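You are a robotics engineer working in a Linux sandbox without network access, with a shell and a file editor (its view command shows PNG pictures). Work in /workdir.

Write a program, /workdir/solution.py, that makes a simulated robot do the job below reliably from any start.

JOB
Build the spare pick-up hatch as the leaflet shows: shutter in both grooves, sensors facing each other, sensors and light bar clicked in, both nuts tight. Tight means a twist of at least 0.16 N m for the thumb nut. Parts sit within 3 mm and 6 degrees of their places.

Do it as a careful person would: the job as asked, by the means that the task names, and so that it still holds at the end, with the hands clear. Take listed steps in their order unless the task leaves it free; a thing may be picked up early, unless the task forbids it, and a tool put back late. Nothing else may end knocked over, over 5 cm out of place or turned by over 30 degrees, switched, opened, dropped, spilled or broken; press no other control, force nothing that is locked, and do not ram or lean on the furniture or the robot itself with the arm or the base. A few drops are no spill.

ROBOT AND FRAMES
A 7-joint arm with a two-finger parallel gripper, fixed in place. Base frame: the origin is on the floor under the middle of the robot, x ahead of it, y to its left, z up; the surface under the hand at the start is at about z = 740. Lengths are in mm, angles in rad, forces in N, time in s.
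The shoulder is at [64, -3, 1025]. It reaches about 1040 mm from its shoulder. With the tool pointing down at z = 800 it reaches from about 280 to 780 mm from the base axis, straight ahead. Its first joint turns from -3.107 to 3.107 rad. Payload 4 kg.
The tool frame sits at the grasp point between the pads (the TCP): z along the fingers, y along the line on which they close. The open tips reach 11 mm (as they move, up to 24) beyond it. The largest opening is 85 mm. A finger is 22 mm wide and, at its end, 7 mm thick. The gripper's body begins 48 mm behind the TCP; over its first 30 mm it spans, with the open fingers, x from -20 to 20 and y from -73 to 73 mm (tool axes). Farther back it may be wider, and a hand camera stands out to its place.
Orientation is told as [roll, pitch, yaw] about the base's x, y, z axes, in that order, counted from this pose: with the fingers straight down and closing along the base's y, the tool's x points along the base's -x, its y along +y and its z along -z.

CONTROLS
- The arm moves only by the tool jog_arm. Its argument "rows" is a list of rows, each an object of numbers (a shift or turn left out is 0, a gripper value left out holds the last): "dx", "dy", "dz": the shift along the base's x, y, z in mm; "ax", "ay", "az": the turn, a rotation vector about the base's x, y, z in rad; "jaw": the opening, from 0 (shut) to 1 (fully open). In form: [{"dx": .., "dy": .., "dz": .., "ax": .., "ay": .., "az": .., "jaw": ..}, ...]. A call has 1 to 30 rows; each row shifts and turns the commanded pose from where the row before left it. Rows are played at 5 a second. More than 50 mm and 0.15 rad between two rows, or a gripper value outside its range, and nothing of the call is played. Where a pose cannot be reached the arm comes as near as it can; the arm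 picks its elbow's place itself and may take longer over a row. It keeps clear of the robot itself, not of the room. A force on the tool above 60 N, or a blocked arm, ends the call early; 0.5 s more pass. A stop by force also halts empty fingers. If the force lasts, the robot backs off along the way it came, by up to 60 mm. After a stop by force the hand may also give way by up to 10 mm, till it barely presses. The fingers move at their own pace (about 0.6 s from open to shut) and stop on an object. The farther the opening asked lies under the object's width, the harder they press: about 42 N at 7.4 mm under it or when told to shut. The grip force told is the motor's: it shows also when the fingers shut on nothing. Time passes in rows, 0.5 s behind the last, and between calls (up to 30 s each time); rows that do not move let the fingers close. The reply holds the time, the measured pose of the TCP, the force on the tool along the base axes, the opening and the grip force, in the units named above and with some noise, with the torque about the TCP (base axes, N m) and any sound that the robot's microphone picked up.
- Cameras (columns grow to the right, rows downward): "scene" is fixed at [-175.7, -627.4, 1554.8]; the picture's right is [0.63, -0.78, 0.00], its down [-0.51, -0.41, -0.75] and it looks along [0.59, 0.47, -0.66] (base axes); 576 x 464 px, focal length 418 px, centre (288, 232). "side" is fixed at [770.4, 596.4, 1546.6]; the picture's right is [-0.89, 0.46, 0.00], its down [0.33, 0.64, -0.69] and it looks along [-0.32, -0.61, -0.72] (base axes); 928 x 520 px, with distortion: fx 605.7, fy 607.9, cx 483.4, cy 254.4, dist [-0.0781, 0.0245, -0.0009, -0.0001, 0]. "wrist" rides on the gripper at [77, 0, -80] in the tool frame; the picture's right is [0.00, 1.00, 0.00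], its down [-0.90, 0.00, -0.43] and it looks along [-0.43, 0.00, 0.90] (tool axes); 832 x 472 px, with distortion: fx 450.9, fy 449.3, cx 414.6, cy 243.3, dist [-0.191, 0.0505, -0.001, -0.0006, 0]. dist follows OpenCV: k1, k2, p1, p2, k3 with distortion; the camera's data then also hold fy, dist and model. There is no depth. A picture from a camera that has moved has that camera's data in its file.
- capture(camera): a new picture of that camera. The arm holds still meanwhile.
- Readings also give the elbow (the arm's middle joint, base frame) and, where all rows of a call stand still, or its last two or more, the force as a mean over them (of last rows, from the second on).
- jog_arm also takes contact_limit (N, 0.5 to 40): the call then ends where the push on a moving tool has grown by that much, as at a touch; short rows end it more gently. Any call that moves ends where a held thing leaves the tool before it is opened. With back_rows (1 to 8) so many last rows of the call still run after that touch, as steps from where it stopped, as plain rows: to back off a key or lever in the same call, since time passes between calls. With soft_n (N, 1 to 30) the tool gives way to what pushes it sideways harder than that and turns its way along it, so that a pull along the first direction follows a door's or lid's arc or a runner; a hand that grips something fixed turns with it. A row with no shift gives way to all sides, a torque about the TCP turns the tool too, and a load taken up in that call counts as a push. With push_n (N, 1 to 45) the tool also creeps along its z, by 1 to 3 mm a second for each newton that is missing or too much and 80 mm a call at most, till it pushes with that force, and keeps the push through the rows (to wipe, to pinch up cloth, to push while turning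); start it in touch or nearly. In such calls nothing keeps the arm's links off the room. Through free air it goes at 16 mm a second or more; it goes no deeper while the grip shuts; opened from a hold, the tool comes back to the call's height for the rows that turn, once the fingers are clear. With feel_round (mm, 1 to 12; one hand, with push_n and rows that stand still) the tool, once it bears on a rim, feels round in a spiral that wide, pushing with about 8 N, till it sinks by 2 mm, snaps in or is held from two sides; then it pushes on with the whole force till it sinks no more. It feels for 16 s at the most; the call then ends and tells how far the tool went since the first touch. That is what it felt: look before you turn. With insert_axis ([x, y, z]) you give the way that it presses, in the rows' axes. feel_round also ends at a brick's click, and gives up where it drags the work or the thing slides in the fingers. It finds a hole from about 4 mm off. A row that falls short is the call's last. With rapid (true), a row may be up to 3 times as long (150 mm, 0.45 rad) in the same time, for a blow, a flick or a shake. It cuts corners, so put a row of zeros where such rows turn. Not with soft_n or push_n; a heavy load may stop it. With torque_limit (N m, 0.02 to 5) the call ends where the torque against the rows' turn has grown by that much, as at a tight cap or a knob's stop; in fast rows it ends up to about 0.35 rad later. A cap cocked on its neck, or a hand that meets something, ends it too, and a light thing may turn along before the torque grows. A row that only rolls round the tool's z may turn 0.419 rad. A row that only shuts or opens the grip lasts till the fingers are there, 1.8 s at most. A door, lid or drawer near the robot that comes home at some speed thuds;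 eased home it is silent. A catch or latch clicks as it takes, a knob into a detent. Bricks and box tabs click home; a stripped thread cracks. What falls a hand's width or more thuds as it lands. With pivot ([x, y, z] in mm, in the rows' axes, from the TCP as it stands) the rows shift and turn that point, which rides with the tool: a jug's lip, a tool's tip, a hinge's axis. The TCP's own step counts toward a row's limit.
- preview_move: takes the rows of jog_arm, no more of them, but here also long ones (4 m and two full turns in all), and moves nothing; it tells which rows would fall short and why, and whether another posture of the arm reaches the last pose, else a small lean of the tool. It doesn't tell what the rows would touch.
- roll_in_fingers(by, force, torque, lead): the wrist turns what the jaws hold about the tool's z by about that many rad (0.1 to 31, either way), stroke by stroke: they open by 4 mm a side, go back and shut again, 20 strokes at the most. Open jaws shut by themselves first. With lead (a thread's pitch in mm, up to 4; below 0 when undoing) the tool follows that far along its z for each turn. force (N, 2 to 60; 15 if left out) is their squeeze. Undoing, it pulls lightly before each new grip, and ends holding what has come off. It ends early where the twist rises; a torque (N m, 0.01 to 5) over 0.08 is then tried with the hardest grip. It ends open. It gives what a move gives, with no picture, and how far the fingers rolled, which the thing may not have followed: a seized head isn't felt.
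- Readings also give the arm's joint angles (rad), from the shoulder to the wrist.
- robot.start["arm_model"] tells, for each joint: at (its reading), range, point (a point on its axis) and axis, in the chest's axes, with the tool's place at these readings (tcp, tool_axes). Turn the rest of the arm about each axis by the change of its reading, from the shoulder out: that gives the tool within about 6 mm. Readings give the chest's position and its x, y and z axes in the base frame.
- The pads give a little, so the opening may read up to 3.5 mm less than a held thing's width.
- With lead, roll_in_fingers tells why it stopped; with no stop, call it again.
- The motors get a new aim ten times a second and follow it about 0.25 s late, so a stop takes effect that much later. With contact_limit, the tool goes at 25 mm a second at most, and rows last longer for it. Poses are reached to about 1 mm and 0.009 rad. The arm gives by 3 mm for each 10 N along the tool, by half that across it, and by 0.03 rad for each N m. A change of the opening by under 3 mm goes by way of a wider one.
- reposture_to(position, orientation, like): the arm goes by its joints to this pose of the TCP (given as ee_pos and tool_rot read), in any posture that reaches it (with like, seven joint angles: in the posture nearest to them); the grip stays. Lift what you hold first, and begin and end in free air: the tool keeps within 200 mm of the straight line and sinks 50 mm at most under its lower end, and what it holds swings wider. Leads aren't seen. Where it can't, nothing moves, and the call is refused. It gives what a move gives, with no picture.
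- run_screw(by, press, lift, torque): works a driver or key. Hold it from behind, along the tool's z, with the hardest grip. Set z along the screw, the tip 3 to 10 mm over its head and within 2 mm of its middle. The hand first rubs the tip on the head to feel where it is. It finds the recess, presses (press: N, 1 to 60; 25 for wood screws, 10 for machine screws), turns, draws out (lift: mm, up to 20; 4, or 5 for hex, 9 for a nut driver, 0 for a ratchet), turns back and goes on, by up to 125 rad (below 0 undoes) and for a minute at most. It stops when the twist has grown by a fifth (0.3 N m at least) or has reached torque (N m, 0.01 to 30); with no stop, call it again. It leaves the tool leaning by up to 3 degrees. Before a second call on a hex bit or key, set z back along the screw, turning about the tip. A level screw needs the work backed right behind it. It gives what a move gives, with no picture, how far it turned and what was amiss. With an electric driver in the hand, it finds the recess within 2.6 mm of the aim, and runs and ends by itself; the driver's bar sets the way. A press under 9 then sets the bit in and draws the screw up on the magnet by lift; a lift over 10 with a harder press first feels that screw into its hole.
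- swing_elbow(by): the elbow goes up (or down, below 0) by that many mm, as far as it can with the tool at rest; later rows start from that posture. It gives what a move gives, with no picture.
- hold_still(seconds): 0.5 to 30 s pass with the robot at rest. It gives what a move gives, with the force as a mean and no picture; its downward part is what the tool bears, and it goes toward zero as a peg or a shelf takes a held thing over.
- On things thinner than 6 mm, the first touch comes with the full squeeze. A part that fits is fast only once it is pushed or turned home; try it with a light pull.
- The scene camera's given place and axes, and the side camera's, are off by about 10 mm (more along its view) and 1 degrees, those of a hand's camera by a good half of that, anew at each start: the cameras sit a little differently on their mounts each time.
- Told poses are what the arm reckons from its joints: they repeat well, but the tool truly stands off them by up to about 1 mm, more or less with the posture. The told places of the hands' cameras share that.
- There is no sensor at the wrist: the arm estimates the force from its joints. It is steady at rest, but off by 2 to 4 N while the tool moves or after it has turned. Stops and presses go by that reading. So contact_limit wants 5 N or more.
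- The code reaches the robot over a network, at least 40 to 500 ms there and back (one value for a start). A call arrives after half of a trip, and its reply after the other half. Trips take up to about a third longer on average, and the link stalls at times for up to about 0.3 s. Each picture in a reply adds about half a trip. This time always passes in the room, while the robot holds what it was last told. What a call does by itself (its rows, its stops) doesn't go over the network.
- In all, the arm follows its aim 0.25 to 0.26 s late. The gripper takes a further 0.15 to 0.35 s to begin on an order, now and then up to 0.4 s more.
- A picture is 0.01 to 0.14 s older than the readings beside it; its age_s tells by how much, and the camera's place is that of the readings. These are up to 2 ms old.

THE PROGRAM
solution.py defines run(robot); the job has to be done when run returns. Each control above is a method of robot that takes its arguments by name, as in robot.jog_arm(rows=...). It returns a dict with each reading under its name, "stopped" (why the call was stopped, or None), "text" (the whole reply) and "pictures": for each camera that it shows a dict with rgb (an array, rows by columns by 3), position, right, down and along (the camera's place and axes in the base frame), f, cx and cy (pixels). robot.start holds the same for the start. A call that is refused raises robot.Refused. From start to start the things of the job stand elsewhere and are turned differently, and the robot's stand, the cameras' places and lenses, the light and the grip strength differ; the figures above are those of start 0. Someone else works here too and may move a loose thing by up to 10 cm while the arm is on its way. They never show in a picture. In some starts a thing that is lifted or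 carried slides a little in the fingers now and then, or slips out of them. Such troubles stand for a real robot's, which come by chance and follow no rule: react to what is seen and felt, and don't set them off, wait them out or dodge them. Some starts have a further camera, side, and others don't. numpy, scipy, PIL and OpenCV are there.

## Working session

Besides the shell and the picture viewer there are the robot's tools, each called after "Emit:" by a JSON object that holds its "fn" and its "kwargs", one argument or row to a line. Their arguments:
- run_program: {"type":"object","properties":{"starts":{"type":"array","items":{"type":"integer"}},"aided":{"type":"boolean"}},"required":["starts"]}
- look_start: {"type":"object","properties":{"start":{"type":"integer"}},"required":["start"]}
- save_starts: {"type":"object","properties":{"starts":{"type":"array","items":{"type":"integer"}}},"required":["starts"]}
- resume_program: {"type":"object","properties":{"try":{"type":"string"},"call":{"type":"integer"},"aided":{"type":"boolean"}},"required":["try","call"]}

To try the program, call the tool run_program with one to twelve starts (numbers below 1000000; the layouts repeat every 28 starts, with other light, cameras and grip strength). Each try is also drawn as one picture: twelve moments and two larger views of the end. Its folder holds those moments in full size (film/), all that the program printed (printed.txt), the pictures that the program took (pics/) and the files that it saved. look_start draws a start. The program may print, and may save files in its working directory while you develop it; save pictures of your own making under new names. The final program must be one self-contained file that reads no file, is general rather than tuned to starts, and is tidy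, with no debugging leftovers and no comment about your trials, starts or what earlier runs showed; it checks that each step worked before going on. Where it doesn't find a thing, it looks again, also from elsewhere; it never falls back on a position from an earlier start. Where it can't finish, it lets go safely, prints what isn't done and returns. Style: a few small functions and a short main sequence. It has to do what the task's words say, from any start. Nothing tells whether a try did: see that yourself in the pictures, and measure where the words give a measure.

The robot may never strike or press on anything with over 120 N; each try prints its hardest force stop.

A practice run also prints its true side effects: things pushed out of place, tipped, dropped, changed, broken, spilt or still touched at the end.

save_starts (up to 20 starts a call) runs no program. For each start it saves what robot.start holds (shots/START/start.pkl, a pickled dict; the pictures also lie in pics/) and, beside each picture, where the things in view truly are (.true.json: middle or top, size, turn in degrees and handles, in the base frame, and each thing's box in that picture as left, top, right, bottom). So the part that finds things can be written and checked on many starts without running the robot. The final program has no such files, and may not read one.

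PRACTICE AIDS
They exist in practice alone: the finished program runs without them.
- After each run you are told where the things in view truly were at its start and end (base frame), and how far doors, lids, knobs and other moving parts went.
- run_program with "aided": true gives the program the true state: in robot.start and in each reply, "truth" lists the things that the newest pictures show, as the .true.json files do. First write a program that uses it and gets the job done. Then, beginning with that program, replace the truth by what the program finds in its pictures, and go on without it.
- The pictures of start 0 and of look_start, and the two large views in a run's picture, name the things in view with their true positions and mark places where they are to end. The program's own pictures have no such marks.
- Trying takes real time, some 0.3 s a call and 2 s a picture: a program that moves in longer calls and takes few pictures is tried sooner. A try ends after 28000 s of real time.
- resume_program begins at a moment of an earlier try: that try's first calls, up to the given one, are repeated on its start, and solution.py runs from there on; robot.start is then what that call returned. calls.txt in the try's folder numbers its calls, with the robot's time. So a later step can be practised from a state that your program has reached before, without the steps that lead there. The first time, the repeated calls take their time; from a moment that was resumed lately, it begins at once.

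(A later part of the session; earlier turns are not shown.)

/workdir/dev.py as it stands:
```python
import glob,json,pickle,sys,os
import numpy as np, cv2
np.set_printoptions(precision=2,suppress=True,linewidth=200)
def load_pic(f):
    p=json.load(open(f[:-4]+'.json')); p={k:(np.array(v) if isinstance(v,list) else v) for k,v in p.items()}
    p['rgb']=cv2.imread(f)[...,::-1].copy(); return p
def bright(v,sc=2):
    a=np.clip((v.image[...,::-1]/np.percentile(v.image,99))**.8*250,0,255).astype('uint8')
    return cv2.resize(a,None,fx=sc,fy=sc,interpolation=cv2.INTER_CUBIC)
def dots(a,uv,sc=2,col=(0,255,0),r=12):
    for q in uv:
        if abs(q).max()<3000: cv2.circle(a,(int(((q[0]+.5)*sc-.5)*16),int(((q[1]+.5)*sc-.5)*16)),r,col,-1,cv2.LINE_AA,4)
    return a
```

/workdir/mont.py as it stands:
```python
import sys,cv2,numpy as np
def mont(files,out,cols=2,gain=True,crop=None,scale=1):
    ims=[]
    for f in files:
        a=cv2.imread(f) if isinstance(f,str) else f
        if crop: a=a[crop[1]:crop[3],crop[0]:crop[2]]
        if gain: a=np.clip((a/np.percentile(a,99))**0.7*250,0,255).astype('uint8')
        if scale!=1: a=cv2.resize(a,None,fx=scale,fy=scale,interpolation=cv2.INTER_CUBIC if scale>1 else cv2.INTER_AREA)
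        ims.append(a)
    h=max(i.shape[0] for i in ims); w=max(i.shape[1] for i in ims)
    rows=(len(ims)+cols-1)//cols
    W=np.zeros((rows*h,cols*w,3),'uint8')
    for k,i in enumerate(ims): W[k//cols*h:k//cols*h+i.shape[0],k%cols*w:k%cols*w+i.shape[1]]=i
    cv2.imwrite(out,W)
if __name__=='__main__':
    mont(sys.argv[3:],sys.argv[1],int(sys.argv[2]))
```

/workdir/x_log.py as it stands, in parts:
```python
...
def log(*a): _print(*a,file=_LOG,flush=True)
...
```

```bash
cd /workdir; cat > lg.sh <<'E'
# lg.sh run from-pattern [n]
grep -v '^  File\|^    [a-z~^]\|^      *[~^a-z]' runs/$1/log.txt | sed -n "/$2/,\$p" | sed -e "s/{'contact_limit': \([0-9]*\)}/c\1/" -e 's/  */ /g' | cut -c1-${4:-190} | head -${3:-80}
E
sh lg.sh 013_start13 '== sender' 70; echo; sh lg.sh 013_start5 '== receiver'; echo;  sh lg.sh 013_start16 '== door' 62
```

```text
== sender [ 656.1 187. 740.3 0. -0. -1588.8] call 76 t 177.8
 take w 18.0 42.0 tool [ 0. 0. 36.6] axis [ 0. 0. -1.] wrist [627.75 1.03 1.25]
 #79 fit sender 0.96 [ 0.1 0.3 0. 0. 0. 38.9]
 #84 fit sender held 1.00 [ 0.9 0. -1.4 1.1 28.2 -0.6]
 #86 fit sender held 0.77 [ -2. -0.3 0.5 1.6 -15.8 0.1]
 #86 fit sill 0.89 [0.7 1.4 0. 0.3 0.1 0.5]
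 #88 fit sender held 0.96 [ 1.4 0.2 -2.6 -0.7 19.6 -0.1]
 #88 fit sill 0.90 [-0. 0.2 0. 0.2 0.1 0.5]
 #90 fit sender held 0.94 [ 0.2 0. -0.2 -0.2 1.4 -0. ]
 #90 fit sill 0.89 [0.1 0.3 0.1 0.2 0.1 0.8]
 #92 jog_ 10 c8 206.6 [428.1, 62.7, 792.5] F [-2.3, -0.9, 1.1] T [-0.01, 0.01, 0.19] gap 17.9 30.8 heard: snap stopped in row 10: touch
 #93 fit sender held 1.00 [ 0.2 -0. -0.2 -0.2 0.8 0.1]
 lower to -3: -0.1 [ 0.3 -0.4 -0.2 -2.8 13. -0.3] F [-2.3, -0.9, 1.1]
 #98 jog_ 17 c15 216.5 [428.9, 62.1, 809.0] F [-0.9, 0.7, 1.1] T [-0.02, 0.01, 0.05] gap 0.0 25.1 stopped in row 15: touch
 #101 fit sill 0.95 [-0.2 -0.7 -0.1 0.6 0.3 -2.6]
 #101 fit sender 1.00 [-0.4 -0.2 0.5 -5.7 -1.1 -6.7] in sill [-130.4 -18.2 12.5 -5.7 -1.1 -6.7]
== receiver [ 285.1 179.1 740.3 -0. 0.1 1937.3] call 101 t 219.5
 take w 18.0 42.0 tool [ 0. 0. 36.6] axis [ 0. 0. -1.] wrist [294.15 0.26 -1.88]
 #105 fit receiver 0.94 [-0.1 -0.1 0.1 -0. 0. -4. ]
 #110 fit receiver held 1.02 [ 0.7 0. -1.4 -0.2 27.5 0. ]
 #112 fit receiver held 0.81 [ -2. 0.3 0.5 -1. -13.3 -0.3]
 #112 fit sill 0.87 [-0.7 -0.2 0.3 -0.1 -0.3 -4.6]
 #114 fit receiver held 0.82 [ -2.3 0.4 3.9 -2.5 -28.3 -0.6]
 #114 fit sill 0.84 [ 0.4 -0.1 0.2 -0.3 -0.1 1.9]
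 #116 fit receiver held 0.68 [ -1.3 0.1 2.4 -1.5 -16.9 -0. ]
 #116 fit sill 0.83 [-0.4 -0.1 0. -0.3 0.2 0.2]
 #118 jog_ 12 c8 251.8 [435.5, -191.8, 799.8] F [0.5, -0.9, 1.6] T [0.08, 0.18, 0.04] gap 17.9 31.1 stopped in row 5: touch
 #119 fit receiver held 0.80 [ 0.4 -0. -0.9 0.5 5.2 -0. ]
 lower to -3: 15.3 [ 0.2 -0.7 15.3 -1.2 0.4 5.3] F [0.5, -0.9, 1.6]
 #121 fit receiver held 0.82 [ 0.1 -0. -0.1 -0.7 0.8 0.2]
 #121 fit sill 0.86 [-0.1 -0.1 0.1 -0.2 0.1 -0.1]
 #123 jog_ 11 c8 256.0 [434.6, -193.1, 799.4] F [-0.7, 0.6, 1.7] T [-0.12, -0.29, 0.09] gap 17.9 31.2 stopped in row 5: touch
 #124 fit receiver held 0.74 [-0.1 -0. 0.3 -0.7 -3.2 0.3]
 lower to -3: 15.3 [ -0.8 0.3 15.2 -0.5 -11.8 -3. ] F [-0.7, 0.6, 1.7]
 #126 fit receiver held 0.72 [-0.3 0. 0.5 -1. -4.1 0.1]
 #126 fit sill 0.85 [ 0.2 -0.2 -0.1 -0.3 0.3 0.4]
 #128 jog_ 11 c8 260.1 [435.1, -191.8, 799.8] F [-0.1, 1.5, 1.2] T [-0.14, 0.15, 0.14] gap 17.9 30.4 stopped in row 4: touch
 #129 fit receiver held 0.76 [ 0.3 -0.1 -0.4 -0.7 -1.6 0.2]
 lower to -3: 15.8 [ 0. 0.6 15.7 4.6 1.2 5.3] F [-0.1, 1.5, 1.2]
 #131 fit receiver held 0.79 [ 0.3 -0. -0.5 -0.3 3.6 0.2]
 #131 fit sill 0.84 [ 0.1 0.1 0.1 -0.1 0.1 0.2]
 #133 jog_ 11 c8 264.4 [435.2, -191.7, 799.6] F [-0.2, 0.9, 1.7] T [0.08, -0.16, 0.11] gap 17.9 30.7 stopped in row 4: touch
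 #134 fit receiver held 0.83 [ 0.2 -0. -0.4 0.8 3.3 -0.3]
 lower to -3: 14.7 [ 1. -1.4 14.6 -5.3 -1.6 5.7] F [-0.2, 0.9, 1.7]
 #136 fit receiver held 0.74 [-0.5 -0. 1.1 -1.3 -9.1 0.3]
 #136 fit sill 0.87 [ 0.1 0.2 0.1 -0.1 0.1 -0.6]
 #138 jog_ 11 c8 268.9 [433.6, -193.8, 799.6] F [-0.7, 0.5, 0.4] T [0.03, 0.0, 0.0] gap 17.9 31.1 stopped in row 4: touch
 #139 fit receiver held 0.65 [ -0.7 -0. 1.8 -0.9 -19.1 0.4]
 lower to -3: 17.7 [ -1. 1.3 17.5 -1.6 -23.5 -0.8] F [-0.7, 0.5, 0.4]
 #141 fit receiver held 0.67 [-0.6 0.1 1.1 -1.6 -8. -0.2]
 #141 fit sill 0.87 [-0.1 0. 0.1 0. 0.1 0.5]
 #143 fit receiver held 0.71 [ 0. 0. -0.1 -1.4 0.6 -0.2]
 #143 fit sill 0.85 [-0.1 -0.1 -0.1 -0.3 0.3 0.1]
 #145 jog_ 12 c8 276.3 [434.9, -190.3, 785.1] F [-1.6, -0.1, 1.7] T [0.04, -0.11, 0.13] gap 17.9 30.6 stopped in row 12: touch
 #146 fit receiver held 0.52 [ 0.6 -0.5 -0.6 -14.4 4.2 -3141.5]
 lower to -3: 3.5 [ -0.6 -0.2 3.4 12.4 -0.2 3133.5] F [-1.6, -0.1, 1.7]
!! receiver: it has not clicked in
found again receiver [ 435. -243.5 740.5 0.1 0. 1617. ]
== receiver [ 435. -243.5 740.5 0.1 0. 1617. ] call 164 t 311.9
 take w 18.0 42.0 tool [ 0. 0. 36.6] axis [ 0. 0. -1.] wrist [451.33 0.59 -0.95]
 #168 fit receiver 0.62 [ -0.4 -0.2 0. -0. 0. -21. ]
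 #173 fit receiver held 0.40 [ 3. 0. -1.3 -0. -60.5 -0.1]
 #175 fit receiver held 0.41 [ -0.8 0.1 1.9 0.1 -15.4 -0.2]
 #175 fit sill 0.85 [ 0. -0.1 0.1 -0.2 0.2 0.6]
 #177 fit receiver held 0.37 [-0.3 -0. 0.4 0. -4. -0.1]
 #177 fit sill 0.90 [-0.1 0.2 0.2 -0.1 -0.1 -0.3]
 #179 jog_ 10 c8 341.9 [434.5, -195.8, 789.3] F [-0.2, 1.7, 0.7] T [-0.21, 0.11, -0.06] gap 17.9 30.5 stopped in row 10: touch
 #180 fit receiver held 0.31 [ -5.7 0.1 6.6 -5.8 1.8 3141.5]
 lower to -3: 6.9 [ -4.7 0. 6.8 13.6 -0.5 -3134.1] F [-0.2, 1.7, 0.7]
 #183 fit receiver held 0.40 [ -3.9 0.4 -2.5 -144.2 -2.3 -3137.7]

== receiver [ 136.4 407.8 740.5 -0. -0. -640.9] call 93 t 190.2
 take w 18.0 30.0 tool [ 0. 0. 36.6] axis [ 0. 0. -1.] wrist [419.42 0.53 1.12]
 #97 fit receiver 1.02 [-0.3 0.3 -0. 0. 0. 0.9]
 #102 fit receiver held 1.02 [ 1.1 -0. -0.8 -0.5 -11.1 0.4]
 #105 fit receiver held 0.62 [ -1.5 0.1 2.5 20.7 0.4 3141.4]
 #105 fit sill 0.82 [-0.1 0.8 0.2 -0.4 -0.2 -5. ]
 #108 fit receiver held 0.91 [ -1.4 0.1 -2.1 32.3 1.9 3141.1]
 #108 fit sill 0.08 [ -0.1 1.8 -0. 0. 0.1 -14.5]
 #109 jog_ 30 230.9 [520.0, 422.6, 798.4] F [-3.0, -2.1, 0.6] T [0.43, -0.66, -0.02] gap 17.9 41.0 out of reach, approached as far as the arm can: row 14 (row 14: joint 7 at its end (1 is at
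 #110 jog_ 7 231.8 [520.3, 422.4, 798.9] F [-2.4, -2.1, -0.5] T [0.44, -0.6, -0.03] gap 17.9 41.0 out of reach, approached as far as the arm can: row 1 (row 1: joint 7 at its end (1 is at th
!! receiver: the arm did not get where it was sent
Traceback (most recent call last):
<run_path>.Failed: the arm did not get where it was sent

wall 459 sim 231.8 cpu 78 calls 110 pics 33

== door guide [ 614.5 220.2 752.5 -0.2 0.5 -3051. ] call 116 t 238.7
 take w 26.0 50.0 tool [ 0. 0. 154.2] axis [ 0. 0. -1.] wrist [626.52 1.23 1.28]
 #119 fit door guide 1.02 [-0.3 0.3 0.1 0. -0.1 -2.7]
 #124 fit door guide held 0.93 [-0.6 0.1 0.3 4.9 3.6 -1.1]
 #127 fit door guide held 0.91 [-0. 0.1 0.1 0.2 -0.1 0.3]
 #127 fit sill 0.89 [-0.6 0.4 -0.3 -0. 0.8 5.1]
 #130 fit door guide held 0.91 [ 0. -0. 0. -0.5 -0.1 0.4]
 lower to 173: 172.6 [ -0.1 -0.6 172.6 -2.2 0.4 -3.9] F [0.4, 0.3, -1.1]
 #132 jog_ 15 c8 280.1 [446.1, 9.6, 907.7] F [0.8, -2.1, -1.5] T [-0.33, 0.25, 0.15] gap 26.1 44.3 stopped in row 15: touch
 #133 fit door guide held 0.87 [ 0.1 -0. -0. 1.5 -0.8 0.2]
 lower to -3: 1.7 [ 0.1 -1. 1.7 2. 2.3 -5.1] F [0.8, -2.1, -1.5]
 #136 fit sill 0.86 [ 0.6 -0.3 -0.2 0.2 0.9 1.8]
 #136 fit door guide 0.78 [-0.2 -0.5 1.6 0.9 -0.8 1. ] in sill [-140.2 64.5 13.6 0.9 -0.8 1. ]
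== door guide [ 591.2 305.9 752.6 -0.3 1.6 -2699.5] call 136 t 283.6
 take w 24.0 48.0 tool [ 1.6 -0. 155.8] axis [-0.17 0. -0.98] wrist [588.63 0.96 -0.1 ]
 #139 fit door guide 0.92 [ 0.1 0.6 0. 0.6 0. -6.8]
 #144 fit door guide held 0.89 [-0.1 -0.4 -0.1 -1.9 -0.9 -0. ]
 #146 fit door guide held 0.97 [ 0.2 -0.2 0.4 -2.2 -4.7 0.5]
 #146 fit sill 0.83 [-0.8 -5.4 -0. 0.1 0. 26.6]
 #148 fit door guide held 0.97 [ 0. -0.1 -0. -0.5 0. 0. ]
 #148 fit sill 0.67 [-2.3 -0.4 -0. 0. 0. 3.7]
 #150 jog_ 11 c8 308.8 [716.5, -20.3, 1092.7] F [-0.7, 0.0, 0.8] T [0.1, -0.09, 0.09] gap 24.1 43.4 stopped in row 8: touch
 #151 fit door guide held 0.95 [-0. -0. 0. -0.2 -0.1 0.2]
 lower to 173: 186.5 [ 1.2 0.4 186.4 0.6 1.4 -0.6] F [-0.7, 0.0, 0.8]
 #153 fit door guide held 0.92 [ 0. -0. 0.1 -0.1 -0.5 0.3]
 #153 fit sill 0.74 [-0.9 0.4 -0. -0.1 0. -1.4]
 #155 jog_ 11 c8 313.1 [716.4, -19.7, 1092.8] F [0.4, -0.5, 0.5] T [0.1, 0.11, 0.03] gap 24.1 43.2 stopped in row 8: touch
 #156 fit door guide held 0.96 [-0. 0. -0. 0.3 0.4 0. ]
 lower to 173: 186.5 [ 0.4 -0.2 186.5 0.1 1.5 0.6] F [0.4, -0.5, 0.5]
 #158 fit door guide held 0.94 [ 0. 0. 0. 0.1 -0.3 0. ]
 #158 fit sill 0.71 [ 0.3 0.3 -0. 0.1 0. -4.5]
 #160 jog_ 11 c8 317.6 [717.0, -19.0, 1092.8] F [-0.4, 0.3, 0.5] T [-0.03, -0.05, 0.07] gap 24.1 43.6 stopped in row 7: touch
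 #161 fit door guide held 0.97 [-0. 0. 0. 0.1 0.2 0.2]
 lower to 173: 186.8 [ 0.6 -1.1 186.8 -4.8 0.6 -3.6] F [-0.4, 0.3, 0.5]
 #163 fit door guide held 0.93 [-0. -0. -0. -0. 0.1 0.2]
 #163 fit sill 0.71 [ 0.7 -0.1 -0. 0.1 0.1 1.5]
 #165 jog_ 11 c8 322.0 [717.2, -21.8, 1092.9] F [0.8, -0.8, 1.3] T [0.07, 0.17, -0.02] gap 24.1 43.9 stopped in row 7: touch
 #166 fit door guide held 0.94 [-0. -0. 0.1 -0.3 -0.2 0.1]
 lower to 173: 187.1 [ 1.4 0.8 187.1 2.3 -3.1 4.1] F [0.8, -0.8, 1.3]
 #168 fit door guide held 0.97 [ 0.1 0. -0.1 0.4 0.1 -0.1]
 #168 fit sill 0.71 [-1.2 -0.4 -0. 0.1 0. 5.9]
 #170 jog_ 11 c8 326.2 [716.6, -19.6, 1092.8] F [0.0, 0.2, 0.3] T [0.04, 0.07, -0.04] gap 24.1 43.8 stopped in row 7: touch
 #171 fit door guide held 0.98 [-0. 0. 0. 0.2 -0. -0.1]
 lower to 173: 186.7 [ 0.3 -0.9 186.7 -3.1 5.2 -2.6] F [0.0, 0.2, 0.3]
 #173 fit door guide held 0.93 [ 0. -0. -0.1 -0.2 0.3 0.2]
 #173 fit sill 0.73 [ 0.7 -0. -0. 0.1 0. -6.4]
 #175 jog_ 11 c8 330.6 [716.7, -21.5, 1092.9] F [-0.3, -0.1, 0.2] T [-0.04, 0.01, 0.04] gap 24.1 43.7 stopped in row 8: touch
 #176 fit door guide held 0.96 [-0. 0. 0.1 0.2 -0.2 -0.1]
 lower to 173: 186.8 [ 0.1 0.5 186.8 0.3 0.7 -5.4] F [-0.3, -0.1, 0.2]
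!! door guide: it does not go into its place
Traceback (most recent call last):
<run_path>.Failed: it does not go into its place

wall 636 sim 331.7 cpu 76 calls 177 pics 55
```

```bash
cd /workdir; ls runs/013_start13/pics | grep png | tr '\n' ' '; python mont.py v/a.png 2 runs/013_start13/pics/{110,112}_wrist.png runs/013_start5/pics/105_wrist.png runs/013_start0/pics/091_wrist.png runs/013_start16/pics/{146,153}_wrist.png
```

```text
000_scene.png 000_side.png 000_wrist.png 006_wrist.png 008_wrist.png 011_wrist.png 013_wrist.png 016_wrist.png 018_wrist.png 021_wrist.png 023_wrist.png 026_wrist.png 033_wrist.png 039_wrist.png 042_wrist.png 045_wrist.png 049_wrist.png 054_wrist.png 060_wrist.png 064_wrist.png 066_wrist.png 070_wrist.png 073_wrist.png 078_wrist.png 084_wrist.png 088_wrist.png 091_wrist.png 094_wrist.png 098_wrist.png 104_wrist.png 107_wrist.png 109_wrist.png 111_wrist.png 114_wrist.png 123_wrist.png 128_wrist.png 134_wrist.png 136_wrist.png 138_wrist.png 141_wrist.png 144_wrist.png 146_wrist.png 149_wrist.png 151_wrist.png 154_wrist.png 156_wrist.png 160_wrist.png 162_wrist.png 165_wrist.png 167_wrist.png 169_wrist.png 173_wrist.png 188_wrist.png 191_wrist.png 193_wrist.png 197_wrist.png 203_wrist.png 205_wrist.png 207_wrist.png 210_wrist.png 214_wrist.png [ WARN:0@0.008] global loadsave.cpp:275 findDecoder imread_('runs/013_start13/pics/110_wrist.png'): can't open/read file: check file path/integrity
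Traceback (most recent call last):
  File "/workdir/mont.py", line 16, in <module>
    mont(sys.argv[3:],sys.argv[1],int(sys.argv[2]))
    ~~~~^^^^^^^^^^^^^^^^^^^^^^^^^^^^^^^^^^^^^^^^^^^
  File "/workdir/mont.py", line 7, in mont
    if gain: a=np.clip((a/np.percentile(a,99))**0.7*250,0,255).astype('uint8')
                          ~~~~~~~~~~~~~^^^^^^
TypeError: unsupported operand type(s) for -: 'NoneType' and 'NoneType'
```

View /workdir/v/a.png

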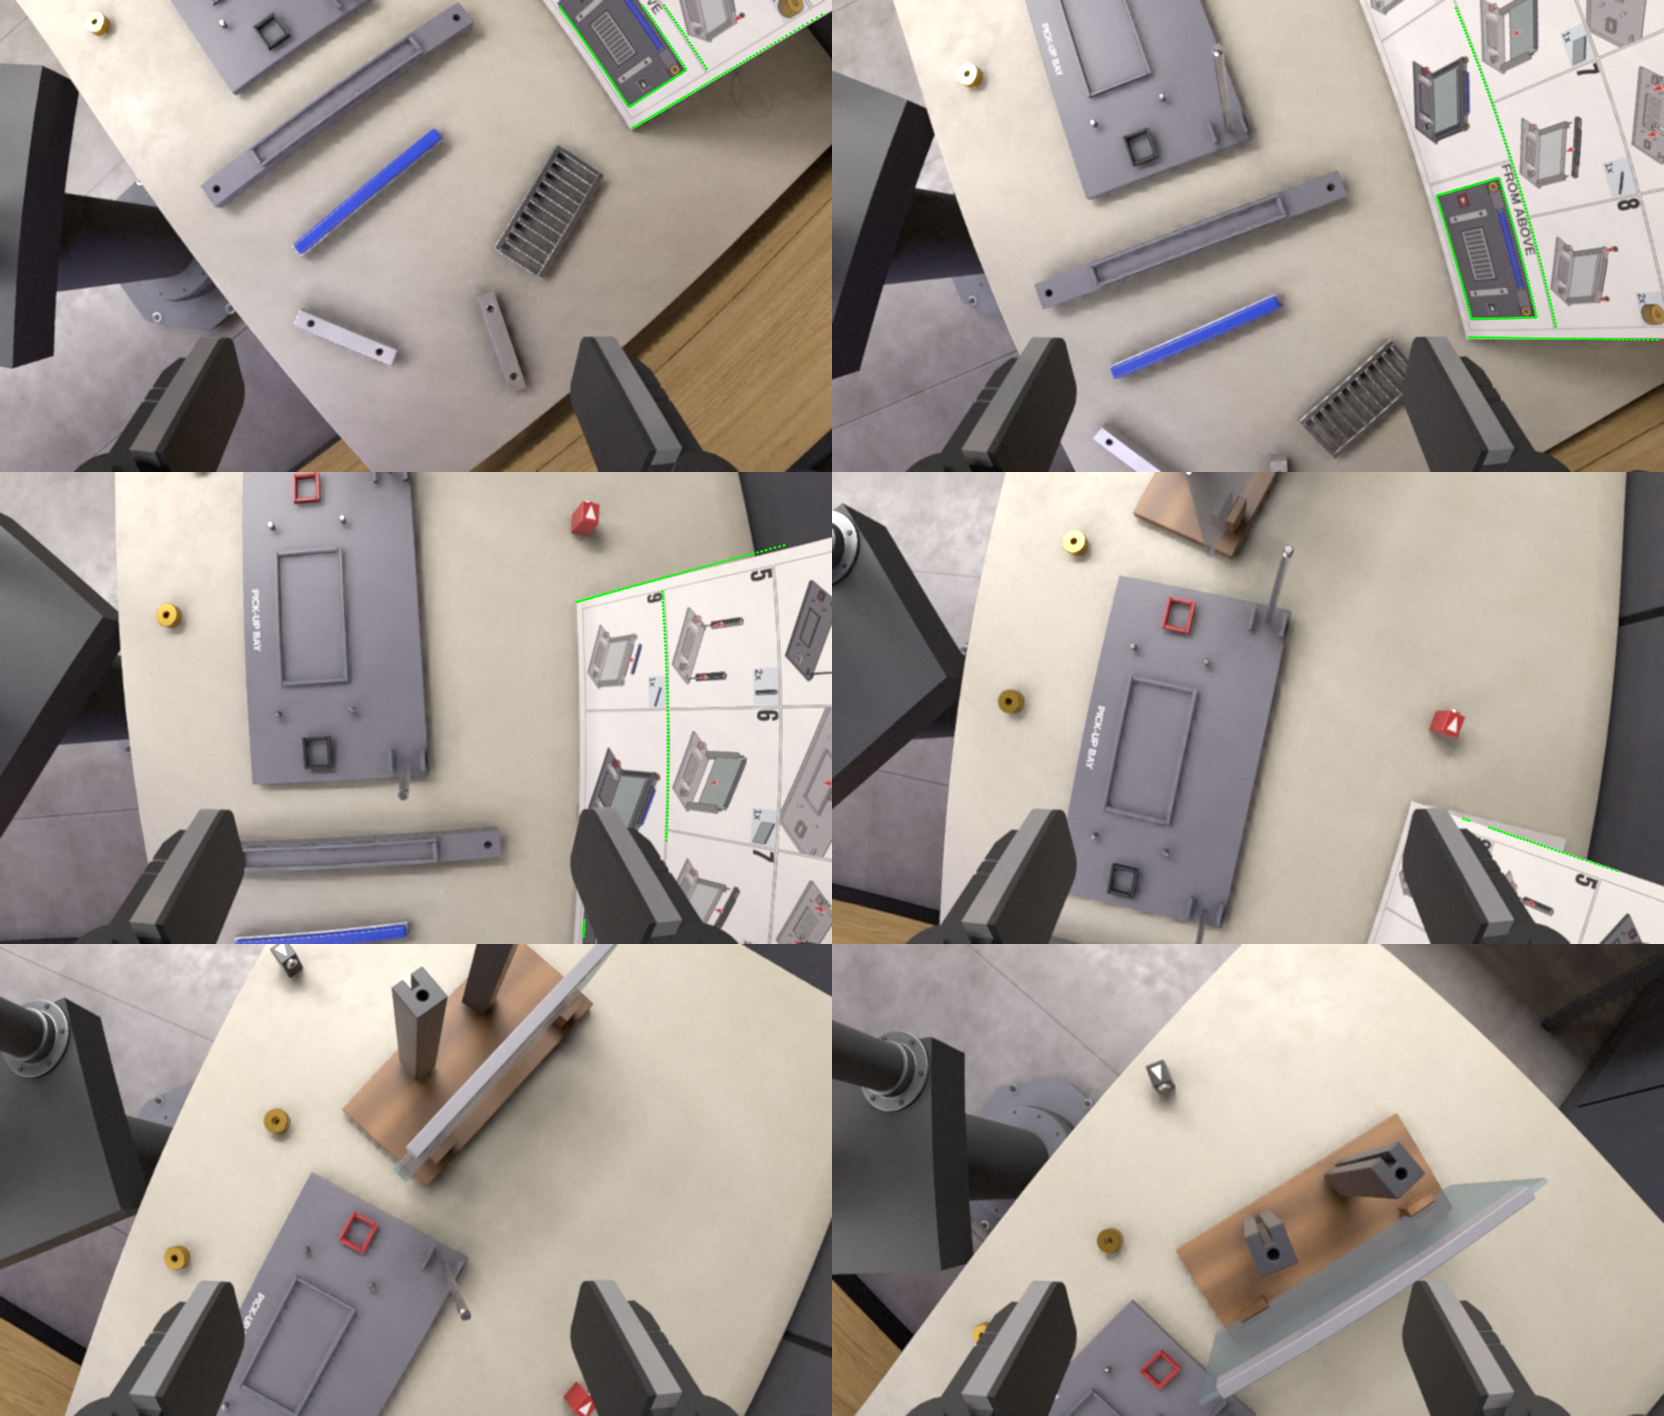

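```bash
cd /workdir; cat >> dev.py <<'E'
def pic(run,call):
    C=[int(l.split()[0]) for l in open(f'runs/{run}/calls.txt') if 'capture' in l]
    F=[f for f in sorted(glob.glob(f'runs/{run}/pics/*.png')) if '/000_' not in f]
    return F[C.index(call)]
E
cat > pm.py <<'E'
from dev import *
from mont import mont
fs=[]
for a in sys.argv[1:]:
    r,c=a.split(':'); fs+=[pic(r,int(k)) for k in c.split(',')]
mont(fs,'v/a.png',2)
E
rm v/a.png; python pm.py 013_start13:110,112 013_start5:105 013_start0:91 013_start16:146,153
```

```text
(no output)
```

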